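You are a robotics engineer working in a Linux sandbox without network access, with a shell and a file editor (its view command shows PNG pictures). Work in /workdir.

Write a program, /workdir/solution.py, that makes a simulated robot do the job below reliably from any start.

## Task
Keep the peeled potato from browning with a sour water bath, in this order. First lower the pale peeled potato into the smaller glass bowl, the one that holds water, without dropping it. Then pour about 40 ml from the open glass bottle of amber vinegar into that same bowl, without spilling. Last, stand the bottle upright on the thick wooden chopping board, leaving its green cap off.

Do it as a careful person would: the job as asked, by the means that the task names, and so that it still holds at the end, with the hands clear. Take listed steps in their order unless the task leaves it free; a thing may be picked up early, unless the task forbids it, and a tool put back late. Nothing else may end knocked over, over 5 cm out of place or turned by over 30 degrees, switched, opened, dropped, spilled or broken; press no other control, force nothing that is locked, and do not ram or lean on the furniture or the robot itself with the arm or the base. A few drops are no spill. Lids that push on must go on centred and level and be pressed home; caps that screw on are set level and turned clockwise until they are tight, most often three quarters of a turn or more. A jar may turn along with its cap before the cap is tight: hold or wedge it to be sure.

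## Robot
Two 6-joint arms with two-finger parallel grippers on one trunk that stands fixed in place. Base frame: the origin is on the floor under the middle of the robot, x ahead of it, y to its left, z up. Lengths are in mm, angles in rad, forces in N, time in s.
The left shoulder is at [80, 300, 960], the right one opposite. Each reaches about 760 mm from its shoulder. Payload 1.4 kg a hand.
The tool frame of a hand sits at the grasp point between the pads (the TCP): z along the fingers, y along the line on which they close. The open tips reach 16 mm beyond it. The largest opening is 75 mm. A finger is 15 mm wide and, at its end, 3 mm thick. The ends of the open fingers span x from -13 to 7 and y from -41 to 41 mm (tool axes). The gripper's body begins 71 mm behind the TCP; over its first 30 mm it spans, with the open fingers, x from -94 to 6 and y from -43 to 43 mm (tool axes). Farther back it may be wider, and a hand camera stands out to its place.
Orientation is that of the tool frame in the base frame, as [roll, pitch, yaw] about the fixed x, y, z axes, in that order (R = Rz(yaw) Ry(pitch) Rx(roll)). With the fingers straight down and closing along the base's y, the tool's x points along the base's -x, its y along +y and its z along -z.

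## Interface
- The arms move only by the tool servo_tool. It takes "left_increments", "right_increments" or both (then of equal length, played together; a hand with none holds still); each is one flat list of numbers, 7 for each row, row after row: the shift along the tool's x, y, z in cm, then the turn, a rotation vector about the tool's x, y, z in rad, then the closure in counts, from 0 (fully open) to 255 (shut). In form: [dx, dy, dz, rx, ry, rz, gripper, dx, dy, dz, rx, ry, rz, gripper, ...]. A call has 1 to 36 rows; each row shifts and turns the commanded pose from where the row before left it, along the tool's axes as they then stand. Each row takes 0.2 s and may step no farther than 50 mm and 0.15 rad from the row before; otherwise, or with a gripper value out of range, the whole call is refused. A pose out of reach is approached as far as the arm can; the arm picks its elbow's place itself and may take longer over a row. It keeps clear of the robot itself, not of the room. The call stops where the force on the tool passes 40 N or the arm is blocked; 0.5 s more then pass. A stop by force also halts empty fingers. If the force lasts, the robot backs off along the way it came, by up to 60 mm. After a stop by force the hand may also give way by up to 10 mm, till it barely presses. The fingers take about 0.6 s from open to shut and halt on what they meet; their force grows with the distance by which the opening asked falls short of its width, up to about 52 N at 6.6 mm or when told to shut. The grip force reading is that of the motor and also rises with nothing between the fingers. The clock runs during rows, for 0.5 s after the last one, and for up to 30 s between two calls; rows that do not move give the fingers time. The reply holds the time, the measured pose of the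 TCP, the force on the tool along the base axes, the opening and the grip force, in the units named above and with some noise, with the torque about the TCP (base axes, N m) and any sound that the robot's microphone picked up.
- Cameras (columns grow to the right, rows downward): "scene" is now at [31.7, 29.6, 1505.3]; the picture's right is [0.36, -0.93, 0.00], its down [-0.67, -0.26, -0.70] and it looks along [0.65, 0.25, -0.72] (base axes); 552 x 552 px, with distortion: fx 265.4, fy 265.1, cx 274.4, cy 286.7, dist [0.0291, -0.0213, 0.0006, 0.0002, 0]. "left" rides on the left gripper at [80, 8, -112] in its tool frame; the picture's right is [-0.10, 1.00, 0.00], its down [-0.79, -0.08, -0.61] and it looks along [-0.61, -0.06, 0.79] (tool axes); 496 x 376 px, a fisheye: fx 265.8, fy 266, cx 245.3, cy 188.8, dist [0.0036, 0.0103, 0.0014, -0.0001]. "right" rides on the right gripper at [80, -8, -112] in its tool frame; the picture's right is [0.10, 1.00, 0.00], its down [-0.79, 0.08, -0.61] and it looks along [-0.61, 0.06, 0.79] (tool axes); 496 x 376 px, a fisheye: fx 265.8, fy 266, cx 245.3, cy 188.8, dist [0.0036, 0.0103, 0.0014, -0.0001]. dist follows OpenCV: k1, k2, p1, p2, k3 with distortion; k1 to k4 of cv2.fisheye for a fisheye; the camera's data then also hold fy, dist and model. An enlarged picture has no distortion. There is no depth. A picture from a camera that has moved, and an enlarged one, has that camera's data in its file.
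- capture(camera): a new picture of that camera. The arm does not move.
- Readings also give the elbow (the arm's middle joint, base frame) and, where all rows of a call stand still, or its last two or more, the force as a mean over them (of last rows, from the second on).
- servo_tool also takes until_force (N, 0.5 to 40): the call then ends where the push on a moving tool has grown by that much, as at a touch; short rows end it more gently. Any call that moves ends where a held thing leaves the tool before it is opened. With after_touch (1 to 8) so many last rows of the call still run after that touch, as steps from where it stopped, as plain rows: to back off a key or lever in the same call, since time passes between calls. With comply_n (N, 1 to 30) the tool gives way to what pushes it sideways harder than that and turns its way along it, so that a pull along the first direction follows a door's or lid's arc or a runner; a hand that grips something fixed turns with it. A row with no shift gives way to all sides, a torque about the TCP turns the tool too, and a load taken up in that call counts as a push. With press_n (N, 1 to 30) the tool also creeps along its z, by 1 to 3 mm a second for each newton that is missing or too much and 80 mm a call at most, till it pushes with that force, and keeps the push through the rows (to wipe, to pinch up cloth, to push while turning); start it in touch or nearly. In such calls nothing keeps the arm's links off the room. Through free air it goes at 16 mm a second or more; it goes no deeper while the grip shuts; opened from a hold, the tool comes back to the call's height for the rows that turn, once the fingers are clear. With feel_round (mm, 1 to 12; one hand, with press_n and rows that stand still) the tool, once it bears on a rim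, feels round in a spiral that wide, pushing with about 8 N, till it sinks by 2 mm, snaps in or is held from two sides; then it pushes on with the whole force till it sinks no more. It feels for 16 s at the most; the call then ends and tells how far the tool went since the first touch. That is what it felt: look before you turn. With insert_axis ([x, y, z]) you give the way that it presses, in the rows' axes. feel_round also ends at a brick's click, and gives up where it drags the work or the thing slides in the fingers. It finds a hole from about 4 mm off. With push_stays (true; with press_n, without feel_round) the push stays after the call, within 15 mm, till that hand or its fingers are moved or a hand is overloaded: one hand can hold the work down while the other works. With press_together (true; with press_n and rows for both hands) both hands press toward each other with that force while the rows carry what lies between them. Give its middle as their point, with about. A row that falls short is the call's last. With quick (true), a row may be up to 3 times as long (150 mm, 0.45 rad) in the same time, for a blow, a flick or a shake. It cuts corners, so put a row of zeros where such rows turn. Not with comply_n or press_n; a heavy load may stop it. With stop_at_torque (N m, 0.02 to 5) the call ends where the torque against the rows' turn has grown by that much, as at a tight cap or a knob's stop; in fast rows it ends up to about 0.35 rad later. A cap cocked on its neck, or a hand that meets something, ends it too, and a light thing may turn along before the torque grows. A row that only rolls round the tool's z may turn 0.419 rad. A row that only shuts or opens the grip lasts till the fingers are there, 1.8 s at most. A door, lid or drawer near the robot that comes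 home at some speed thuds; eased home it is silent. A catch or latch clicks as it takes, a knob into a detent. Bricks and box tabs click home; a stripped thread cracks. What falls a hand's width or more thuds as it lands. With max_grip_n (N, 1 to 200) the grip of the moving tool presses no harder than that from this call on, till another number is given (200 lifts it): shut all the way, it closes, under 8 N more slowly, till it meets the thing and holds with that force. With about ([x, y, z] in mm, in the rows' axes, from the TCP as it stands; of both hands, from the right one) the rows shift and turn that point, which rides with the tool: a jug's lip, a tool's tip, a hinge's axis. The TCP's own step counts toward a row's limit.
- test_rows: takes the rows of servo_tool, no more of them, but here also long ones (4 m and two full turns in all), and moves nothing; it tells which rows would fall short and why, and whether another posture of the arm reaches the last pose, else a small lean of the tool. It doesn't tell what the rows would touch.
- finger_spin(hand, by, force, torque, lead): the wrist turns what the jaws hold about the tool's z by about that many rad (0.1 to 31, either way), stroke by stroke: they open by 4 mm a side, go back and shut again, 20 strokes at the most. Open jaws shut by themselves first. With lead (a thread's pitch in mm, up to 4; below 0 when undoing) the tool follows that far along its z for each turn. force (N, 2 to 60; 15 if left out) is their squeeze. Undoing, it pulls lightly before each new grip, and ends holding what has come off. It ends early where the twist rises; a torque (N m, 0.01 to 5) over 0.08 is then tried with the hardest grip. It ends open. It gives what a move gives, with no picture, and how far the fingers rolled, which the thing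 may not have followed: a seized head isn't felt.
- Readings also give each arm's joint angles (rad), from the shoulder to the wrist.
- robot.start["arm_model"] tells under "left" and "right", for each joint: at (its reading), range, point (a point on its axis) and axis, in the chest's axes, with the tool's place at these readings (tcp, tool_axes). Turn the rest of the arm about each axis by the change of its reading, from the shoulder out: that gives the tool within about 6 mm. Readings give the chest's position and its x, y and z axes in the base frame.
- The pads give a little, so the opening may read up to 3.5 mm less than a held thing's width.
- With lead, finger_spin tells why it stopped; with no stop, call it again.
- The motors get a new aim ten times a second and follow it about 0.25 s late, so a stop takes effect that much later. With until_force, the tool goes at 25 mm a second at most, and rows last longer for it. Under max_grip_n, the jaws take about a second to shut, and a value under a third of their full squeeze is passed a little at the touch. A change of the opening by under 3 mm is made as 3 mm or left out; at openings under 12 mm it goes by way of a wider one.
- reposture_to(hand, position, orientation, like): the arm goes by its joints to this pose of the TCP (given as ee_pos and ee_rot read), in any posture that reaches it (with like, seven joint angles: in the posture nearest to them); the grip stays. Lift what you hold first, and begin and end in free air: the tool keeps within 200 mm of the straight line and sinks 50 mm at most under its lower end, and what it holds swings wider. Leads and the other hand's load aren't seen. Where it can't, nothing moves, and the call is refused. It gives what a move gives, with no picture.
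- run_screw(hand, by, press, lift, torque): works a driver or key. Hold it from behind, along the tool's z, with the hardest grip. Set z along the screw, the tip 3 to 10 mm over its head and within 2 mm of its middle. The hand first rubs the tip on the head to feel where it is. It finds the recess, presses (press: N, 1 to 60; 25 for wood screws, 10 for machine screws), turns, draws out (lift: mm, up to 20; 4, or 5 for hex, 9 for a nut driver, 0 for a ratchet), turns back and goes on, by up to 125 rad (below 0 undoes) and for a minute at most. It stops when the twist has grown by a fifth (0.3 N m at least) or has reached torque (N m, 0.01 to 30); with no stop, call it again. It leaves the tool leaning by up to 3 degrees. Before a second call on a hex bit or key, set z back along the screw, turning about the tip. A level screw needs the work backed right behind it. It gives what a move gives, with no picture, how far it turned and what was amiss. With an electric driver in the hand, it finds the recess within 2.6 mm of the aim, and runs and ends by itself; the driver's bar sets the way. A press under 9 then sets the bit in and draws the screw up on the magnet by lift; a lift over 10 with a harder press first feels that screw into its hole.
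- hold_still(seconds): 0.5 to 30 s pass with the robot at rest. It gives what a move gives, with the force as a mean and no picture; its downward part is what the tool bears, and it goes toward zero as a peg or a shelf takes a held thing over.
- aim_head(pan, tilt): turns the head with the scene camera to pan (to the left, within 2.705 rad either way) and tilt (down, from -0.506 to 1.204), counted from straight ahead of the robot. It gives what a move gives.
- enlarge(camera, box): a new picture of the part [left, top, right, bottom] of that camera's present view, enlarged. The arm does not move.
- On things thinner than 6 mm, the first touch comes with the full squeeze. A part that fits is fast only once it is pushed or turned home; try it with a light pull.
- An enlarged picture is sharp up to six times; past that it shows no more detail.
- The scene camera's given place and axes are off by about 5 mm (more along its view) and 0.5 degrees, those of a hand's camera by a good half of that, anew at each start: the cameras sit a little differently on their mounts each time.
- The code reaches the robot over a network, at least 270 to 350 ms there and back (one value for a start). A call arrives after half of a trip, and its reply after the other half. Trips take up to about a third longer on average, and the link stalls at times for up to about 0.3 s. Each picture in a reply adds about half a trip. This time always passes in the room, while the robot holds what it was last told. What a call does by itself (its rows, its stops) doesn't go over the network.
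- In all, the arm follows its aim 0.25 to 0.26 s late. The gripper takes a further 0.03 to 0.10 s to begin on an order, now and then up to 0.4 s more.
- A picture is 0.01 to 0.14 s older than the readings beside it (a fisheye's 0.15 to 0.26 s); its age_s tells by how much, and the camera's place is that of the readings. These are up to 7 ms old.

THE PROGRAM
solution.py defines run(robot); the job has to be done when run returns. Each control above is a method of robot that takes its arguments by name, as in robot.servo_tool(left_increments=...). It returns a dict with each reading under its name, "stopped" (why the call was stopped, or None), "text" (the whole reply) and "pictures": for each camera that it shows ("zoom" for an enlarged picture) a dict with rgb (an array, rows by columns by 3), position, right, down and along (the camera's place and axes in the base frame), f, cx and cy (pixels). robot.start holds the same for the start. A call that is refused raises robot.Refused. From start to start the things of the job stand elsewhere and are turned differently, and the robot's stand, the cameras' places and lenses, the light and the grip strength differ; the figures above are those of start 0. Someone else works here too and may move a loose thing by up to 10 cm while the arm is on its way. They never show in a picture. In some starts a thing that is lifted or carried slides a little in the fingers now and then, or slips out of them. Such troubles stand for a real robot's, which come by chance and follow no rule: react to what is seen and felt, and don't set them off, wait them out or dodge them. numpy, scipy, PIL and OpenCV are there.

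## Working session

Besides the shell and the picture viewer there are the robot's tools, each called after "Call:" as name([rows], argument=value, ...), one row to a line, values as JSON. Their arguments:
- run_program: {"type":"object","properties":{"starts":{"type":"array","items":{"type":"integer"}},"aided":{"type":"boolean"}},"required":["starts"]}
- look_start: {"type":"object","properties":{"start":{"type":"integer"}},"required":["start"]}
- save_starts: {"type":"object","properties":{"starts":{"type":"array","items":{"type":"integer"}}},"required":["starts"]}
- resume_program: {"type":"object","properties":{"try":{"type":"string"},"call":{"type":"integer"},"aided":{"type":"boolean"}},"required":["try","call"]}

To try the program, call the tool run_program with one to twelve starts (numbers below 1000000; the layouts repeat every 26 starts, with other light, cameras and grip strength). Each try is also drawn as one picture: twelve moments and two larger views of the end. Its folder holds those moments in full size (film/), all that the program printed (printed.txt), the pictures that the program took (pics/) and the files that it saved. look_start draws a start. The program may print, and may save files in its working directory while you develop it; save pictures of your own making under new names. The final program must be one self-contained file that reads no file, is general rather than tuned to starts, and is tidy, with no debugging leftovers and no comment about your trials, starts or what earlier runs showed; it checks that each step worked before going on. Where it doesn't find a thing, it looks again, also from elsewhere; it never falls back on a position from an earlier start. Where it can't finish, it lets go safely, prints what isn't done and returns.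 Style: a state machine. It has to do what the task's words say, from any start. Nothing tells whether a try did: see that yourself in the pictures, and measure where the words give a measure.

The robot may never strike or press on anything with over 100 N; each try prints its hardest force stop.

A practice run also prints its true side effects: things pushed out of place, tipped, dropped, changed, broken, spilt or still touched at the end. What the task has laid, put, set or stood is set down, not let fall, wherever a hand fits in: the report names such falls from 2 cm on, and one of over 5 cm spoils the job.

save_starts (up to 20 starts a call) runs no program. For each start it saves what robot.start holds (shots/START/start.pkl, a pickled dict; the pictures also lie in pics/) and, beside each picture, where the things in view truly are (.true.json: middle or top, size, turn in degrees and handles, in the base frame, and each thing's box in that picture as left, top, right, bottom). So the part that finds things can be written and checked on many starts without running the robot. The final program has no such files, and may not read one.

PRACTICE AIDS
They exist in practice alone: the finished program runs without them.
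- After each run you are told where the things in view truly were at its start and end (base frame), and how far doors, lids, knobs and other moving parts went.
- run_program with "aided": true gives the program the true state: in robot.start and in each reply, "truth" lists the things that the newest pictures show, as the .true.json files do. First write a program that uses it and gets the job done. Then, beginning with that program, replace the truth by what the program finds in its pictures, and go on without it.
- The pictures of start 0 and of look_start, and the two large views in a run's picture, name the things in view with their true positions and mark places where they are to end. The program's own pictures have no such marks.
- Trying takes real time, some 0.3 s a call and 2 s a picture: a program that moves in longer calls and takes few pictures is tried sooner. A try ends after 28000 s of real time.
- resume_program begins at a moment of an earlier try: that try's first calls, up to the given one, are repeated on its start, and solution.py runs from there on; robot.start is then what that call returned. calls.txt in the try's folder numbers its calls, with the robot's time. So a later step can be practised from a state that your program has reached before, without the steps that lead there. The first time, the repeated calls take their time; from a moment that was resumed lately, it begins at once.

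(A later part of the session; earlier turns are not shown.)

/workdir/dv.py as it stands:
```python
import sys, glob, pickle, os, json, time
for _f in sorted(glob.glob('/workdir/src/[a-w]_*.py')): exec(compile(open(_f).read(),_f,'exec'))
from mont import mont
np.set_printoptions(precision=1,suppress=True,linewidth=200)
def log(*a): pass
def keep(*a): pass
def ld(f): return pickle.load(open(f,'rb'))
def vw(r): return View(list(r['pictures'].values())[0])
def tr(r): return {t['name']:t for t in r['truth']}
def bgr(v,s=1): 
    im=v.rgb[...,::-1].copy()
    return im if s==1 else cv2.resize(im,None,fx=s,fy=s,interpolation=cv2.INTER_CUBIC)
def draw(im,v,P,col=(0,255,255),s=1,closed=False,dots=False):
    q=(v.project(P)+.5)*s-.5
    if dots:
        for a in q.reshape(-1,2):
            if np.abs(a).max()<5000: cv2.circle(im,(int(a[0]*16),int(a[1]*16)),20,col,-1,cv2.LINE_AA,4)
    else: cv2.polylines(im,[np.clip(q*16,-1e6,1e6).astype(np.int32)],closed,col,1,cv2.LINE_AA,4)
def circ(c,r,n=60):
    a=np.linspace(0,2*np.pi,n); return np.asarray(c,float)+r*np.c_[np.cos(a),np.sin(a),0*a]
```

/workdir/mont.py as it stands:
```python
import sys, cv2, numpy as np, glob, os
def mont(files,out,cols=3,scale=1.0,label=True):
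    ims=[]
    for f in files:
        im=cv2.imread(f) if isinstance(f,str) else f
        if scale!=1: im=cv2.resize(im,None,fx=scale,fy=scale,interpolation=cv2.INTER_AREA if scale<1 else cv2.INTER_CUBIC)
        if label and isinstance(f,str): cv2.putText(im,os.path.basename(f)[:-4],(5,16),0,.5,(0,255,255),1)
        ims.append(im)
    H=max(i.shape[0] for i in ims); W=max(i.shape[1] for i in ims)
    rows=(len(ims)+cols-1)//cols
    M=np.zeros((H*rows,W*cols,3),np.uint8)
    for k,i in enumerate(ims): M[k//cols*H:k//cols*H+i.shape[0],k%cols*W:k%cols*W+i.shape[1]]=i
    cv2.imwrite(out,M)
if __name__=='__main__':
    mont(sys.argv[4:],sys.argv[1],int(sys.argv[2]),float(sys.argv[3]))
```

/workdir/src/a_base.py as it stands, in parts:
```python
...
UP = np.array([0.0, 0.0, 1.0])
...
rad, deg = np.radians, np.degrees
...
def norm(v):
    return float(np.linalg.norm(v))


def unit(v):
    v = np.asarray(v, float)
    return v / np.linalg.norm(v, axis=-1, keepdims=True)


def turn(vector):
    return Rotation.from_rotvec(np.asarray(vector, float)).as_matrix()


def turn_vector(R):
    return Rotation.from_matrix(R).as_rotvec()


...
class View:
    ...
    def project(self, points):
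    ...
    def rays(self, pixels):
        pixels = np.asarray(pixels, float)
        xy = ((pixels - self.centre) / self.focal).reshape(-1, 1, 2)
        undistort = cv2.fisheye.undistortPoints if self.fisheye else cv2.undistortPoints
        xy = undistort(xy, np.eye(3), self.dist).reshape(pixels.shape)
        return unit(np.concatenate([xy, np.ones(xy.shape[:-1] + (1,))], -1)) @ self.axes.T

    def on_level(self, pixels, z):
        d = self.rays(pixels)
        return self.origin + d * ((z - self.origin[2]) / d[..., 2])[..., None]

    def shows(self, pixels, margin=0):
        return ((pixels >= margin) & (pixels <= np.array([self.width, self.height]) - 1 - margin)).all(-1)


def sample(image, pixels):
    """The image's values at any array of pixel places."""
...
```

View /workdir/dbg/a.png

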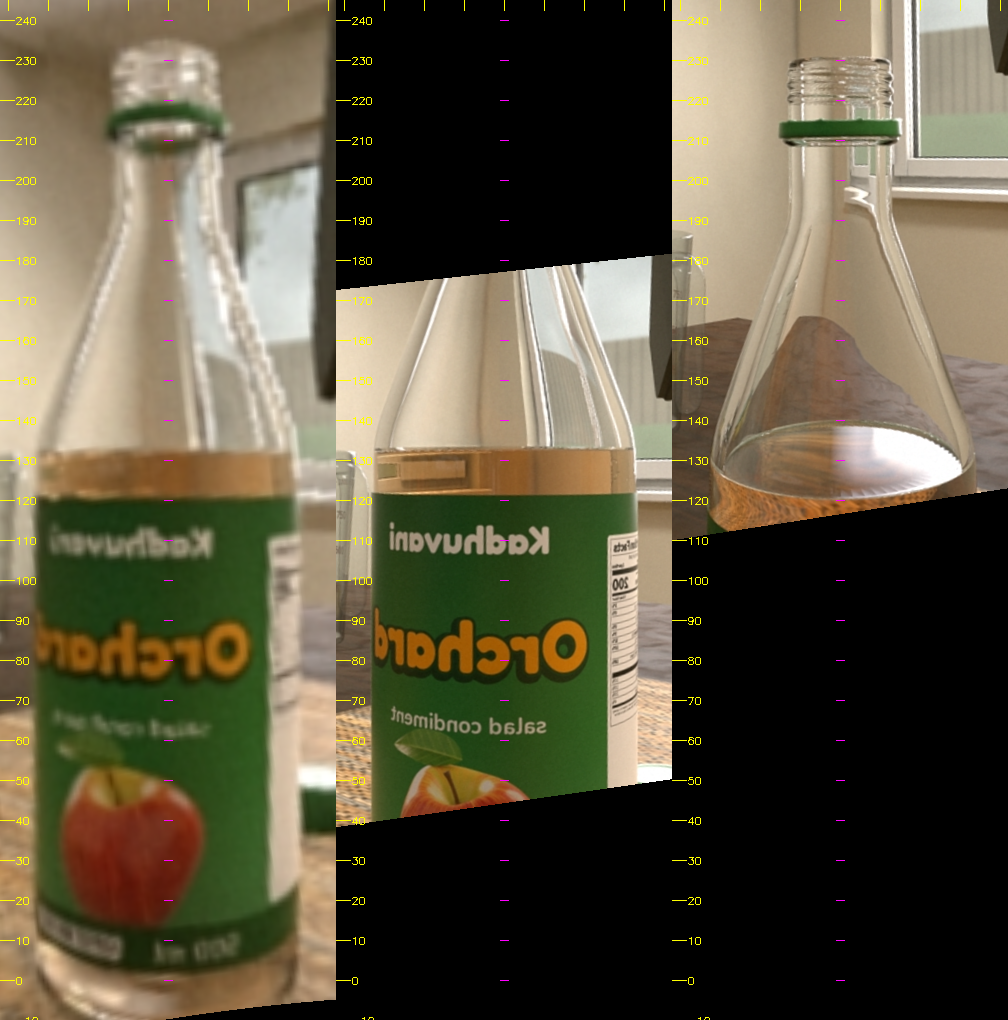

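```bash
cd /workdir; cat > src/c_things.py <<'E'


# ---------------------------------------------------------------- the things, in mm

TABLE_TOP, BOARD_TOP = 921.0, 960.0
BOARD_HALF = np.array([214.5, 220.0])
BOWL_RADIUS, BOWL_HEIGHT, BOWL_FOOT_RADIUS, BOWL_FLOOR = 97.5, 86.0, 84.0, 5.0
POTATO_HALF = np.array([54.0, 27.0, 23.5])
BOTTLE_RADIUS, BOTTLE_HEIGHT, BOTTLE_WALL, BOTTLE_FLOOR = 33.0, 233.0, 3.0, 6.0
BOTTLE_PROFILE = np.array([[0, 29.0], [2, 31.4], [6, 32.8], [126, 32.9], [133, 32.5], [142, 30.6], [162, 24.0],
                           [182, 16.6], [192, 13.7], [200, 12.7], [233, 12.9]])
RING_HEIGHT, RING_RADIUS, LABEL_TOP = 215.0, 15.2, 122.5


def bottle_radius(z):
    return np.interp(z, *BOTTLE_PROFILE.T)


def circle(centre, radius, count=24):
    angles = np.linspace(0, 2 * np.pi, count, endpoint=False)
    return np.asarray(centre)[..., None, :] + radius * np.stack([np.cos(angles), np.sin(angles), 0 * angles], -1)


class Board:
    def __init__(self, x, y, yaw):
        self.centre, self.axes = np.array([x, y, BOARD_TOP]), turn(UP * yaw)

    def outside(self, points):
        """How far points lie outside the board's outline; negative inside."""
        over = np.abs(((points - self.centre) @ self.axes)[..., :2]) - BOARD_HALF
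        return np.linalg.norm(np.maximum(over, 0), axis=-1) + np.minimum(over.max(-1), 0)

    def distance(self, points):
        side, above = self.outside(points), points[..., 2] - BOARD_TOP
        return np.hypot(np.maximum(side, 0), np.maximum(above, 0)) + np.minimum(np.maximum(side, above), 0)


class Bowl:
    def __init__(self, foot):
        self.foot = np.asarray(foot, float)
        self.rim = self.foot + BOWL_HEIGHT * UP

    def hull(self):
        return np.vstack([circle(self.foot, BOWL_FOOT_RADIUS), circle(self.rim, BOWL_RADIUS)])

    def distance(self, points):
        """Distance from the glass wall."""
        d = points - self.foot
        z = np.clip(d[..., 2], 0, BOWL_HEIGHT)
        wall = BOWL_FOOT_RADIUS + (BOWL_RADIUS - BOWL_FOOT_RADIUS) * z / BOWL_HEIGHT - 3.0
        return np.hypot(np.hypot(d[..., 0], d[..., 1]) - wall, d[..., 2] - z) - 3.0


class Potato:
    def __init__(self, centre, yaw):
        self.centre, self.yaw, self.axes = np.asarray(centre, float), yaw, turn(UP * yaw)

    def hull(self):
        shell = [circle(UP * math.sin(t), math.cos(t), 16) for t in (-1.2, -0.6, 0.0, 0.6, 1.2)]
        return self.centre + (np.vstack(shell) * POTATO_HALF) @ self.axes.T

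    def distance(self, points):
        d = (points - self.centre) @ self.axes
        d[..., 0] = np.maximum(np.abs(d[..., 0]) - (POTATO_HALF[0] - POTATO_HALF[1]), 0)
        return np.linalg.norm(d, axis=-1) - POTATO_HALF[1]


class Bottle:
    def __init__(self, foot, axis=UP):
        self.foot, self.axis = np.asarray(foot, float), unit(axis)

    def at(self, height):
        return self.foot + height * self.axis

    def hull(self):
        axes = Rotation.align_vectors(self.axis, UP)[0].as_matrix()
        return self.foot + np.vstack([circle(z * UP, r + 2.0, 12) for z, r in BOTTLE_PROFILE[[0, 2, 4, -1]]]) @ axes.T

    def distance(self, points):
        d = points - self.foot
        along = d @ self.axis
        z = np.clip(along, 0, BOTTLE_HEIGHT)
        side = np.linalg.norm(d - along[..., None] * self.axis, axis=-1) - bottle_radius(z)
        return np.where(along == z, side, np.hypot(np.maximum(side, 0), along - z))
E
cat > src/d_vision.py <<'E'


# ---------------------------------------------------------------- finding things in pictures

def log_colours(view, blur):
    return np.log(cv2.GaussianBlur(view.rgb.astype(np.float32), (0, 0), blur) + 10.0)


def level_grid(centre, half, step, yaw=0.0):
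    """A square grid of points on a level plane."""
    offsets = np.arange(-half, half + step / 2, step)
    x, y = np.meshgrid(offsets, offsets, indexing="ij")
    return centre + np.stack([x, y, 0 * x], -1) @ turn(UP * yaw).T


def covered(view, things, margin):
    """Mask of the pixels that the things take up."""
    mask = np.zeros((view.height, view.width), np.uint8)
    for thing in things:
        pixels = np.clip(view.project(thing.hull()), -2000, 2000)
        cv2.fillConvexPoly(mask, cv2.convexHull(np.round(pixels).astype(np.int32)), 1)
    return cv2.dilate(mask, np.ones((2 * margin + 1,) * 2, np.uint8)) > 0


def climb(score, start, steps, rounds=9, batch=120):
    """Shrinking random search for the highest score of a batch-wise function."""
    random = np.random.default_rng(0)
    best, steps = np.array(start, float), np.array(steps, float)
    for _ in range(rounds):
        trials = np.vstack([best, best + random.normal(size=(batch, len(best))) * steps])
        scores = score(trials)
        best, steps = trials[scores.argmax()], steps * 0.68
    return best, float(scores.max())


def find_board(view):
    """The board: the patch of its size that is most orange against what lies around it."""
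    rgb = cv2.GaussianBlur(view.rgb.astype(np.float32), (0, 0), 0.8)
    orange = rgb[..., 0] - rgb[..., 2]
    step, best = 5.0, (0.0, None)
    inner = tuple(int(2 * h / step) | 1 for h in BOARD_HALF)
    outer = tuple(n + 10 for n in inner)
    for yaw in rad(np.arange(-40, 41, 5)):
        grid = level_grid(np.array([600.0, 100.0, BOARD_TOP]), 650.0, step, yaw)
        pixels = view.project(grid)
        top = sample(orange, pixels) * view.shows(pixels)
        inside = ndimage.uniform_filter(top, inner)
        share = np.prod(inner) / np.prod(outer)
        around = (ndimage.uniform_filter(top, outer) - share * inside) / (1 - share)
        peak = np.unravel_index((inside - around).argmax(), top.shape)
        contrast = (inside - around)[peak]
        if contrast > best[0]:
            best = (contrast, (*grid[peak][:2], yaw), contrast / inside[peak])
    return Board(*best[1]) if best[1] and best[2] > 0.35 else None


def refine_board(view, board):
    """Lay the board's outline on the edges where its top is brighter than what lies beyond."""
    red = log_colours(view, 0.8)[..., 0].copy()
    along = np.linspace(-0.9, 0.9, 40)
    normals = np.repeat([[1.0, 0], [-1, 0], [0, 1], [0, -1]], len(along), axis=0)
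    edge = (normals + np.tile(along, 4)[:, None] * normals[:, ::-1]) * BOARD_HALF

    def score(trials):
        axes = Rotation.from_rotvec(trials[:, 2:] * UP).as_matrix()[:, :, :2]
        centres = np.column_stack([trials[:, :2], np.full(len(trials), BOARD_TOP)])
        inner, outer = (sample(red, view.project(centres[:, None] + (edge + s * normals) @ axes.transpose(0, 2, 1)))
                        for s in (-5.0, 5.0))
        return np.tanh(inner - outer).mean(-1)

    start = (*board.centre[:2], turn_vector(board.axes)[2])
    best, quality = climb(score, start, (12.0, 12.0, 0.04))
    log('board', best, quality)  # DEV
    return Board(*best) if quality > 0.2 else None


def find_bowl(view, near, reach, least=0.5):
    """The water bowl, by the thin dark and bright lines that its rim draws."""
    colours = log_colours(view, 0.6).mean(-1)
    ring = circle(np.zeros(3), 1.0, 144)
    rim_radius, rim_level = BOWL_RADIUS - 2.0, BOARD_TOP + BOWL_HEIGHT - 1.5

    def score(trials):
        centres = np.column_stack([trials, np.full(len(trials), rim_level)])
        bands = np.stack([sample(colours, view.project(centres[:, None] + ring * (rim_radius + s)))
                          for s in (-3.0, -1.5, 0.0, 1.5, 3.0)])
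        bands = bands.reshape(5, len(trials), -1, 4).mean(-1)
        return np.tanh(np.abs(np.diff(bands, 2, axis=0)).mean(0) / 0.12).mean(-1)

    trials = level_grid(near, reach, 3.0).reshape(-1, 3)[:, :2]
    scores = np.concatenate([score(part) for part in np.array_split(trials, len(trials) // 1000 + 1)])
    best, quality = climb(score, trials[scores.argmax()], (1.5, 1.5), 4, 40)
    log('bowl', best, quality, np.median(scores))  # DEV
    return Bowl(np.append(best, BOARD_TOP)) if quality > least else None


def pale_pixels(view, board):
    """Mask of the pale yellow of peeled potato, judged against the colour of the board's wood."""
    colours = log_colours(view, 1.0)
    pixels = view.project(level_grid(board.centre, 200.0, 8.0)).reshape(-1, 2)
    seen = sample(colours, pixels[view.shows(pixels)])
    seen = seen[seen[:, 0] > np.percentile(seen[:, 0], 90) - 0.7] if len(seen) else seen
    if len(seen) < 20:
        return np.zeros(colours.shape[:2], bool)
    red, green, blue = np.moveaxis(colours - np.median(seen, axis=0), -1, 0)
    yellow = (green - red > 0.17) & (green - red < 0.45) & (green - red > 0.45 * (blue - red)) & (green > -0.45)
    glint = (green > 0.25) & (green - red > 0.17)
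    yellow = ndimage.binary_opening(yellow, iterations=2)
    return ndimage.binary_fill_holes(ndimage.binary_dilation(yellow, iterations=5, mask=yellow | glint))


def find_potato(view, board):
    """The peeled potato: a pale patch with the outline that its lying ellipsoid would have."""
    labels, count = ndimage.label(pale_pixels(view, board))
    best = (0.3, None)
    for label in range(1, count + 1):
        pixels = np.argwhere(labels == label)[:, ::-1].astype(np.int32)
        if len(pixels) < 150 or not view.shows(pixels, 2).all():
            continue
        outline = cv2.convexHull(pixels)[:, 0]
        if view.rays(outline)[:, 2].max() > -0.1:
            continue
        on_board = board.outside(view.on_level(outline.mean(0), BOARD_TOP + POTATO_HALF[2])) < 0
        level = (BOARD_TOP if on_board else TABLE_TOP) + POTATO_HALF[2]
        m = cv2.moments(view.on_level(outline, level)[:, :2].astype(np.float32))
        centre = np.array([m["m10"] / m["m00"], m["m01"] / m["m00"], level])
        slant = (centre - view.origin)[:2] / (centre - view.origin)[2] * POTATO_HALF[2]
        spread = 4 * np.array([[m["mu20"], m["mu11"]], [m["mu11"], m["mu02"]]]) / m["m00"] - np.outer(slant, slant)
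        values, vectors = np.linalg.eigh(spread)
        misfit = np.abs(np.sqrt(np.maximum(values[::-1], 0)) / POTATO_HALF[:2] - 1).max()
        log('potato', centre, np.sqrt(np.abs(values)), misfit)  # DEV
        if misfit < best[0]:
            best = (misfit, Potato(centre, math.atan2(vectors[1, 1], vectors[0, 1])))
    return best[1]


class BottleFinder:
    """Scores bottle poses in one picture, by the glass's outline and the green ring on the neck."""

    HEIGHTS = np.linspace(8.0, 208.0, 80)
    RUN = 5

    def __init__(self, view, hidden=None):
        self.view = view
        self.colours = log_colours(view, 0.7)
        self.green = np.clip(self.colours[..., 1] - self.colours[..., 0] + 0.05, 0.0, 0.45) / 0.45
        self.free = np.ones(self.green.shape, np.float32) if hidden is None else (~hidden).astype(np.float32)

    def _frame(self, feet, axes):
        """For each pose: the camera's height along the axis, its distance, the ways toward it and across."""
        to_camera = self.view.origin - feet
        height = (to_camera * axes).sum(-1, keepdims=True)
        toward = to_camera - height * axes
        distance = np.linalg.norm(toward, axis=-1, keepdims=True)
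        return height, distance, toward / distance, np.cross(axes, toward / distance)

    def outline(self, feet, axes):
        """Points (pose, side, height) where the line of sight grazes the glass."""
        height, distance, toward, across = self._frame(feet, axes)
        z = self.HEIGHTS
        r, slope = bottle_radius(z), (bottle_radius(z + 3) - bottle_radius(z - 3)) / 6
        sine = np.clip((r + slope * (height - z)) / distance, -0.98, 0.98)
        middle = feet[:, None] + z[:, None] * axes[:, None] + (r * sine)[..., None] * toward[:, None]
        half = (r * np.sqrt(1 - sine ** 2))[..., None] * across[:, None]
        return np.stack([middle - half, middle + half], 1)

    def arc(self, feet, axes, z, radius, angles):
        """Points on the near side of a circle round the bottle."""
        _, _, toward, across = self._frame(feet, axes)
        around = np.cos(angles)[:, None] * toward[:, None] + np.sin(angles)[:, None] * across[:, None]
        return (feet + z * axes)[:, None] + radius * around

    def _usable(self, pixels):
        return sample(self.free, pixels) * self.view.shows(pixels, 1)

    def _edges(self, points):
        pixels = self.view.project(points)
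        normal = unit(np.gradient(pixels, axis=-2))[..., ::-1] * [1, -1]
        step = sample(self.colours, pixels + normal) - sample(self.colours, pixels - normal)
        runs = step.reshape(len(points), -1, self.RUN, 3).mean(2)
        usable = self._usable(pixels).reshape(len(points), -1, self.RUN).min(-1)
        strength = np.sqrt(np.linalg.norm(runs, axis=-1) / 0.5)
        return (np.tanh(strength) * usable + 0.4 * (1 - usable)).mean(-1)

    def ring_score(self, feet, axes):
        pixels = [self.view.project(self.arc(feet, axes, RING_HEIGHT + rise, RING_RADIUS - 0.5, np.linspace(-1.3, 1.3, 11)))
                  for rise in (-5.5, 0.0, 4.5)]
        below, on, above = (sample(self.green, p) for p in pixels)
        return ((on - 0.5 * (below + above)) * self._usable(pixels[1])).mean(-1)

    def outline_score(self, feet, axes):
        return self._edges(self.outline(feet, axes))

    def base_score(self, feet, axes):
        return self._edges(self.arc(feet, axes, 1.5, 30.8, np.linspace(-1.1, 1.1, 20)))

    def search(self, feet):
        """The standing place, of those given, that fits best, and how well the ring and the outline fit."""
        ring = np.concatenate([self.ring_score(part, UP + 0 * part) for part in np.array_split(feet, len(feet) // 5000 + 1)])
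        feet = feet[np.argsort(-ring)[:60]]
        start = feet[(self.ring_score(feet, UP + 0 * feet) + self.outline_score(feet, UP + 0 * feet)).argmax()]
        return self.fit(Bottle(start), 2.0, 0.01)

    def fit(self, guess, shift, tilt):
        """The pose near the guess that fits best; shift (mm) and tilt (rad) say how far it may be off."""
        across = np.linalg.svd(guess.axis[None])[2][1:]
        spread = np.array([shift] * 3 + [tilt] * 2)
        pivot = 120.0

        def poses(trials):
            axes = unit(guess.axis + trials[:, 3:] @ across)
            return guess.at(pivot) + trials[:, :3] - pivot * axes, axes

        def score(trials):
            feet, axes = poses(trials)
            return (self.outline_score(feet, axes) + 0.15 * self.ring_score(feet, axes)
                    + 0.1 * self.base_score(feet, axes) - 0.004 * ((trials / spread) ** 2).sum(-1))

        trials = np.random.default_rng(1).normal(size=(1500, 5)) * spread
        starts = trials[np.argsort(-score(trials))[:3]]
        best = max((climb(score, start, spread * 0.4) for start in starts), key=lambda found: found[1])[0]
        feet, axes = poses(climb(score, best, np.minimum(spread * 0.2, [1, 1, 1, 0.008, 0.008]), 5)[0][None])
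        return Bottle(feet[0], axes[0]), float(self.ring_score(feet, axes)[0]), float(self.outline_score(feet, axes)[0])
E
cat > t5.py <<'E'
from dv import *
import dv
ims=[]
for f in sorted(glob.glob('runs/005_start*/data.pkl')):
    D=ld(f); T=tr(D['start']); t0=time.time()
    L=[]; dv.log=lambda *a:L.append(a)
    b0=find_board(vw(D['scene'])); v=vw(D['board']); b=refine_board(v,b0); t1=time.time()
    bowl=find_bowl(v,b.centre,140); t2=time.time(); p=find_potato(v,b)
    tb=np.array(T['chopping board']['centre'])
    m=vw(D['mat']); F=BottleFinder(m); bo,rs,os_=F.search(level_grid(np.array([580,-100,TABLE_TOP]),260,2.).reshape(-1,3)); t3=time.time()
    tp=T['peeled potato']
    print(f[14:-9].ljust(3),'board',(b0.centre-tb)[:2],(b.centre-tb)[:2],'%.1f %.2f'%(deg(turn_vector(b.axes)[2]),L[0][2]),'bowl',(bowl.foot-T['glass water bowl']['centre'])[:2],'%.2f %.2f'%L[1][2:],
      'pot',None if p is None else ((p.centre-tp['centre'])[:2],round((deg(p.yaw)-tp['yaw']+90)%180-90)),[l[2] for l in L[2:]],'bot',(bo.at(117)-T['vinegar bottle']['centre']),'%.2f %.2f'%(rs,os_),'t %.1f %.1f %.1f'%(t1-t0,t2-t1,t3-t2))
    im=bgr(v); mk=pale_pixels(v,b); im[mk^ndimage.binary_erosion(mk)]=(255,0,0); draw(im,v,circ(bowl.rim,BOWL_RADIUS+4)); draw(im,v,b.centre+(np.array([[1,1,0],[1,-1,0],[-1,-1,0],[-1,1,0]])*[*BOARD_HALF,0])@b.axes.T,closed=True)
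    ims.append(im[130:460])
mont(ims[:6],'dbg/a.png',3,.9)
E
python3 t5.py | sed 's/array//g'
```

```text
0   board [-10.   2.] [-17.3  -3.7] 0.6 0.51 bowl [-12.2  -8.3] 0.72 0.13 pot (([ 0.2, -3. ]), -2) [([22.5, 42.3])] bot [-2.7  0.5 -1. ] 0.53 0.77 t 0.3 1.1 1.1Traceback (most recent call last):
  File "/workdir/t5.py", line 8, in <module>
    bowl=find_bowl(v,b.centre,140); t2=time.time(); p=find_potato(v,b)
                     ^^^^^^^^
AttributeError: 'NoneType' object has no attribute 'centre'
```

View /workdir/dbg/a.png

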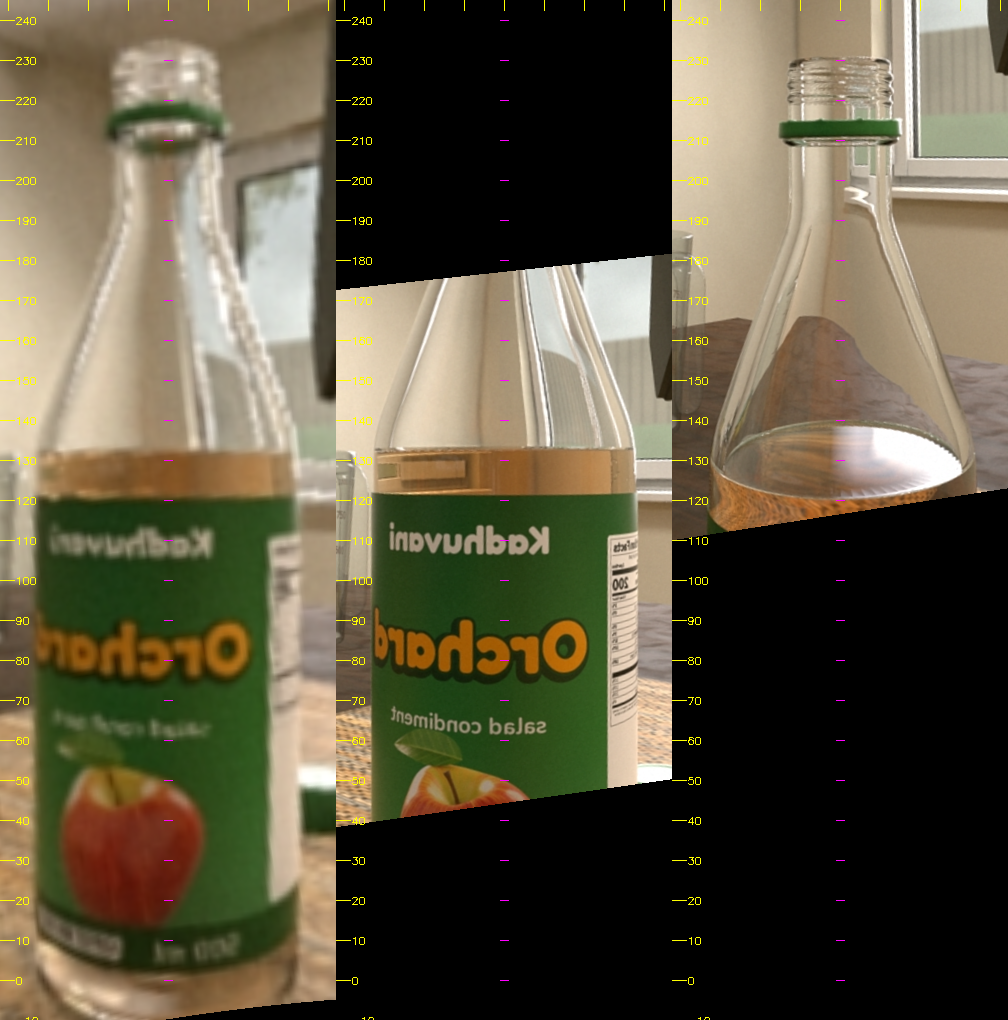

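```bash
cd /workdir; cat > t6.py <<'E'
from dv import *
ims=[]
for s in (0,1,4,5,9,11):
    D=ld(f'runs/005_start{s}/data.pkl'); T=tr(D['start']); v=vw(D['board'])
    tb=Board(*T['chopping board']['centre'][:2],0); b0=find_board(vw(D['scene']))
    print(s,None if b0 is None else (b0.centre-tb.centre,deg(turn_vector(b0.axes)[2])))
    bowl=find_bowl(v,tb.centre,140)
    im=bgr(v); mk=pale_pixels(v,tb); im[mk^ndimage.binary_erosion(mk)]=(255,0,0); draw(im,v,circ(bowl.rim,BOWL_RADIUS),dots=True); draw(im,v,tb.centre+(np.array([[1,1,0],[1,-1,0],[-1,-1,0],[-1,1,0]])*[*BOARD_HALF,0]),closed=True)
    ims.append(im[130:460])
    c=log_colours(v,1.); px=v.project(level_grid(tb.centre,200,4.)).reshape(-1,2); B=sample(c,px); med=np.median(B,0); B=B-med
    p=Potato(T['peeled potato']['centre'],rad(T['peeled potato']['yaw'])); m=ndimage.binary_erosion(covered(v,[p],0),iterations=8); P=c[m]-med
    np.set_printoptions(precision=2)
    print('  med',np.exp(med)-10,'board g-r',np.percentile(B[:,1]-B[:,0],[50,80,90,95]),'pot g-r',np.percentile(P[:,1]-P[:,0],[5,50,95]),'b-r',np.percentile(P[:,2]-P[:,0],[5,50,95]),'g',np.percentile(P[:,1],[5,50,95]))
mont(ims,'dbg/a.png',3,.9)
E
python3 t6.py
```

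```text
0 (array([-10.,   2.,   0.]), np.float64(0.0))
  med [187.91 137.11  89.5 ] board g-r [0.01 0.08 0.13 0.2 ] pot g-r [0.17 0.21 0.28] b-r [0.13 0.25 0.63] g [0.3  0.46 0.55]
1 (array([ 69.39, 568.66,   0.  ]), np.float64(-14.999999999999998))
  med [149.52 115.51  78.36] board g-r [0.03 0.09 0.12 0.14] pot g-r [0.18 0.19 0.24] b-r [0.13 0.21 0.43] g [0.35 0.47 0.54]
4 (array([0., 2., 0.]), np.float64(0.0))
  med [182.31 141.89  95.26] board g-r [0.02 0.09 0.12 0.15] pot g-r [0.14 0.18 0.22] b-r [0.07 0.15 0.25] g [0.16 0.37 0.48]
5 (array([-10.,   7.,   0.]), np.float64(0.0))
  med [205.64 152.59 100.01] board g-r [0.02 0.09 0.12 0.15] pot g-r [0.18 0.24 0.28] b-r [0.09 0.23 0.37] g [0.28 0.44 0.49]
9 (array([-5.,  2.,  0.]), np.float64(0.0))
  med [197.56 147.   102.33] board g-r [0.03 0.09 0.12 0.15] pot g-r [0.17 0.19 0.24] b-r [0.1  0.19 0.27] g [0.24 0.41 0.48]
11 (array([-15.,  12.,   0.]), np.float64(0.0))
  med [193.36 145.99  94.74] board g-r [0.03 0.09 0.12 0.15] pot g-r [0.18 0.21 0.26] b-r [0.15 0.23 0.56] g [0.27 0.46 0.53]
```

View /workdir/dbg/a.png

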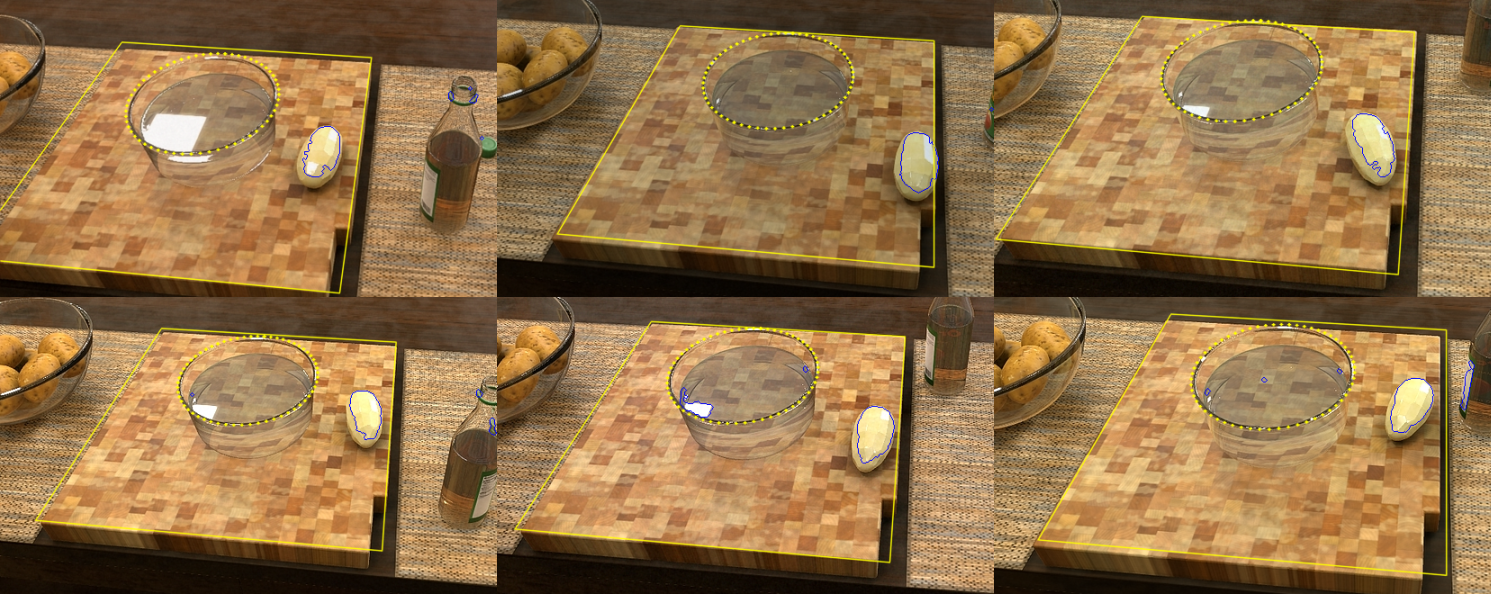

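```bash
cd /workdir; cat > t6.py <<'E'
from dv import *
ims=[];rows=[[],[],[],[]]
items=[(f'runs/005_start{s}/data.pkl','board') for s in (0,1,4,5,7,11)]+[(f'runs/006_start{s}/k004_hand.pkl',None) for s in (0,12,2)]
for f,k in items:
    D=ld(f)
    if k: T=tr(D['start']); v=vw(D[k])
    else: T=tr(ld(f.replace('k004_hand','k001_scene'))); v=vw(D)
    tb=Board(*T['chopping board']['centre'][:2],0)
    c=log_colours(v,1.); px=v.project(level_grid(tb.centre,200,4.)).reshape(-1,2); px=px[v.shows(px)]; B=sample(c,px); B=B[B[:,0]>np.percentile(B[:,0],90)-.7]; med=np.median(B,0)
    r,g,b=np.moveaxis(c-med,-1,0)
    u,w=v.project(np.array(T['peeled potato']['centre'])).astype(int); h=70
    u=min(max(u,h),v.width-h); w=max(w,h)
    sl=np.s_[w-h:w+h,u-h:u+h]
    rows[0].append(bgr(v)[sl])
    for i,y in enumerate(((g-r),(g-r)-.25*(b-r),(g-r)-.4*(b-r))):
        rows[i+1].append(cv2.applyColorMap(np.clip(y[sl]/.25*255,0,255).astype(np.uint8),cv2.COLORMAP_JET))
mont(sum(rows,[]),'dbg/a.png',9,1.2)
E
python3 t6.py
```

```text
(no output)
```

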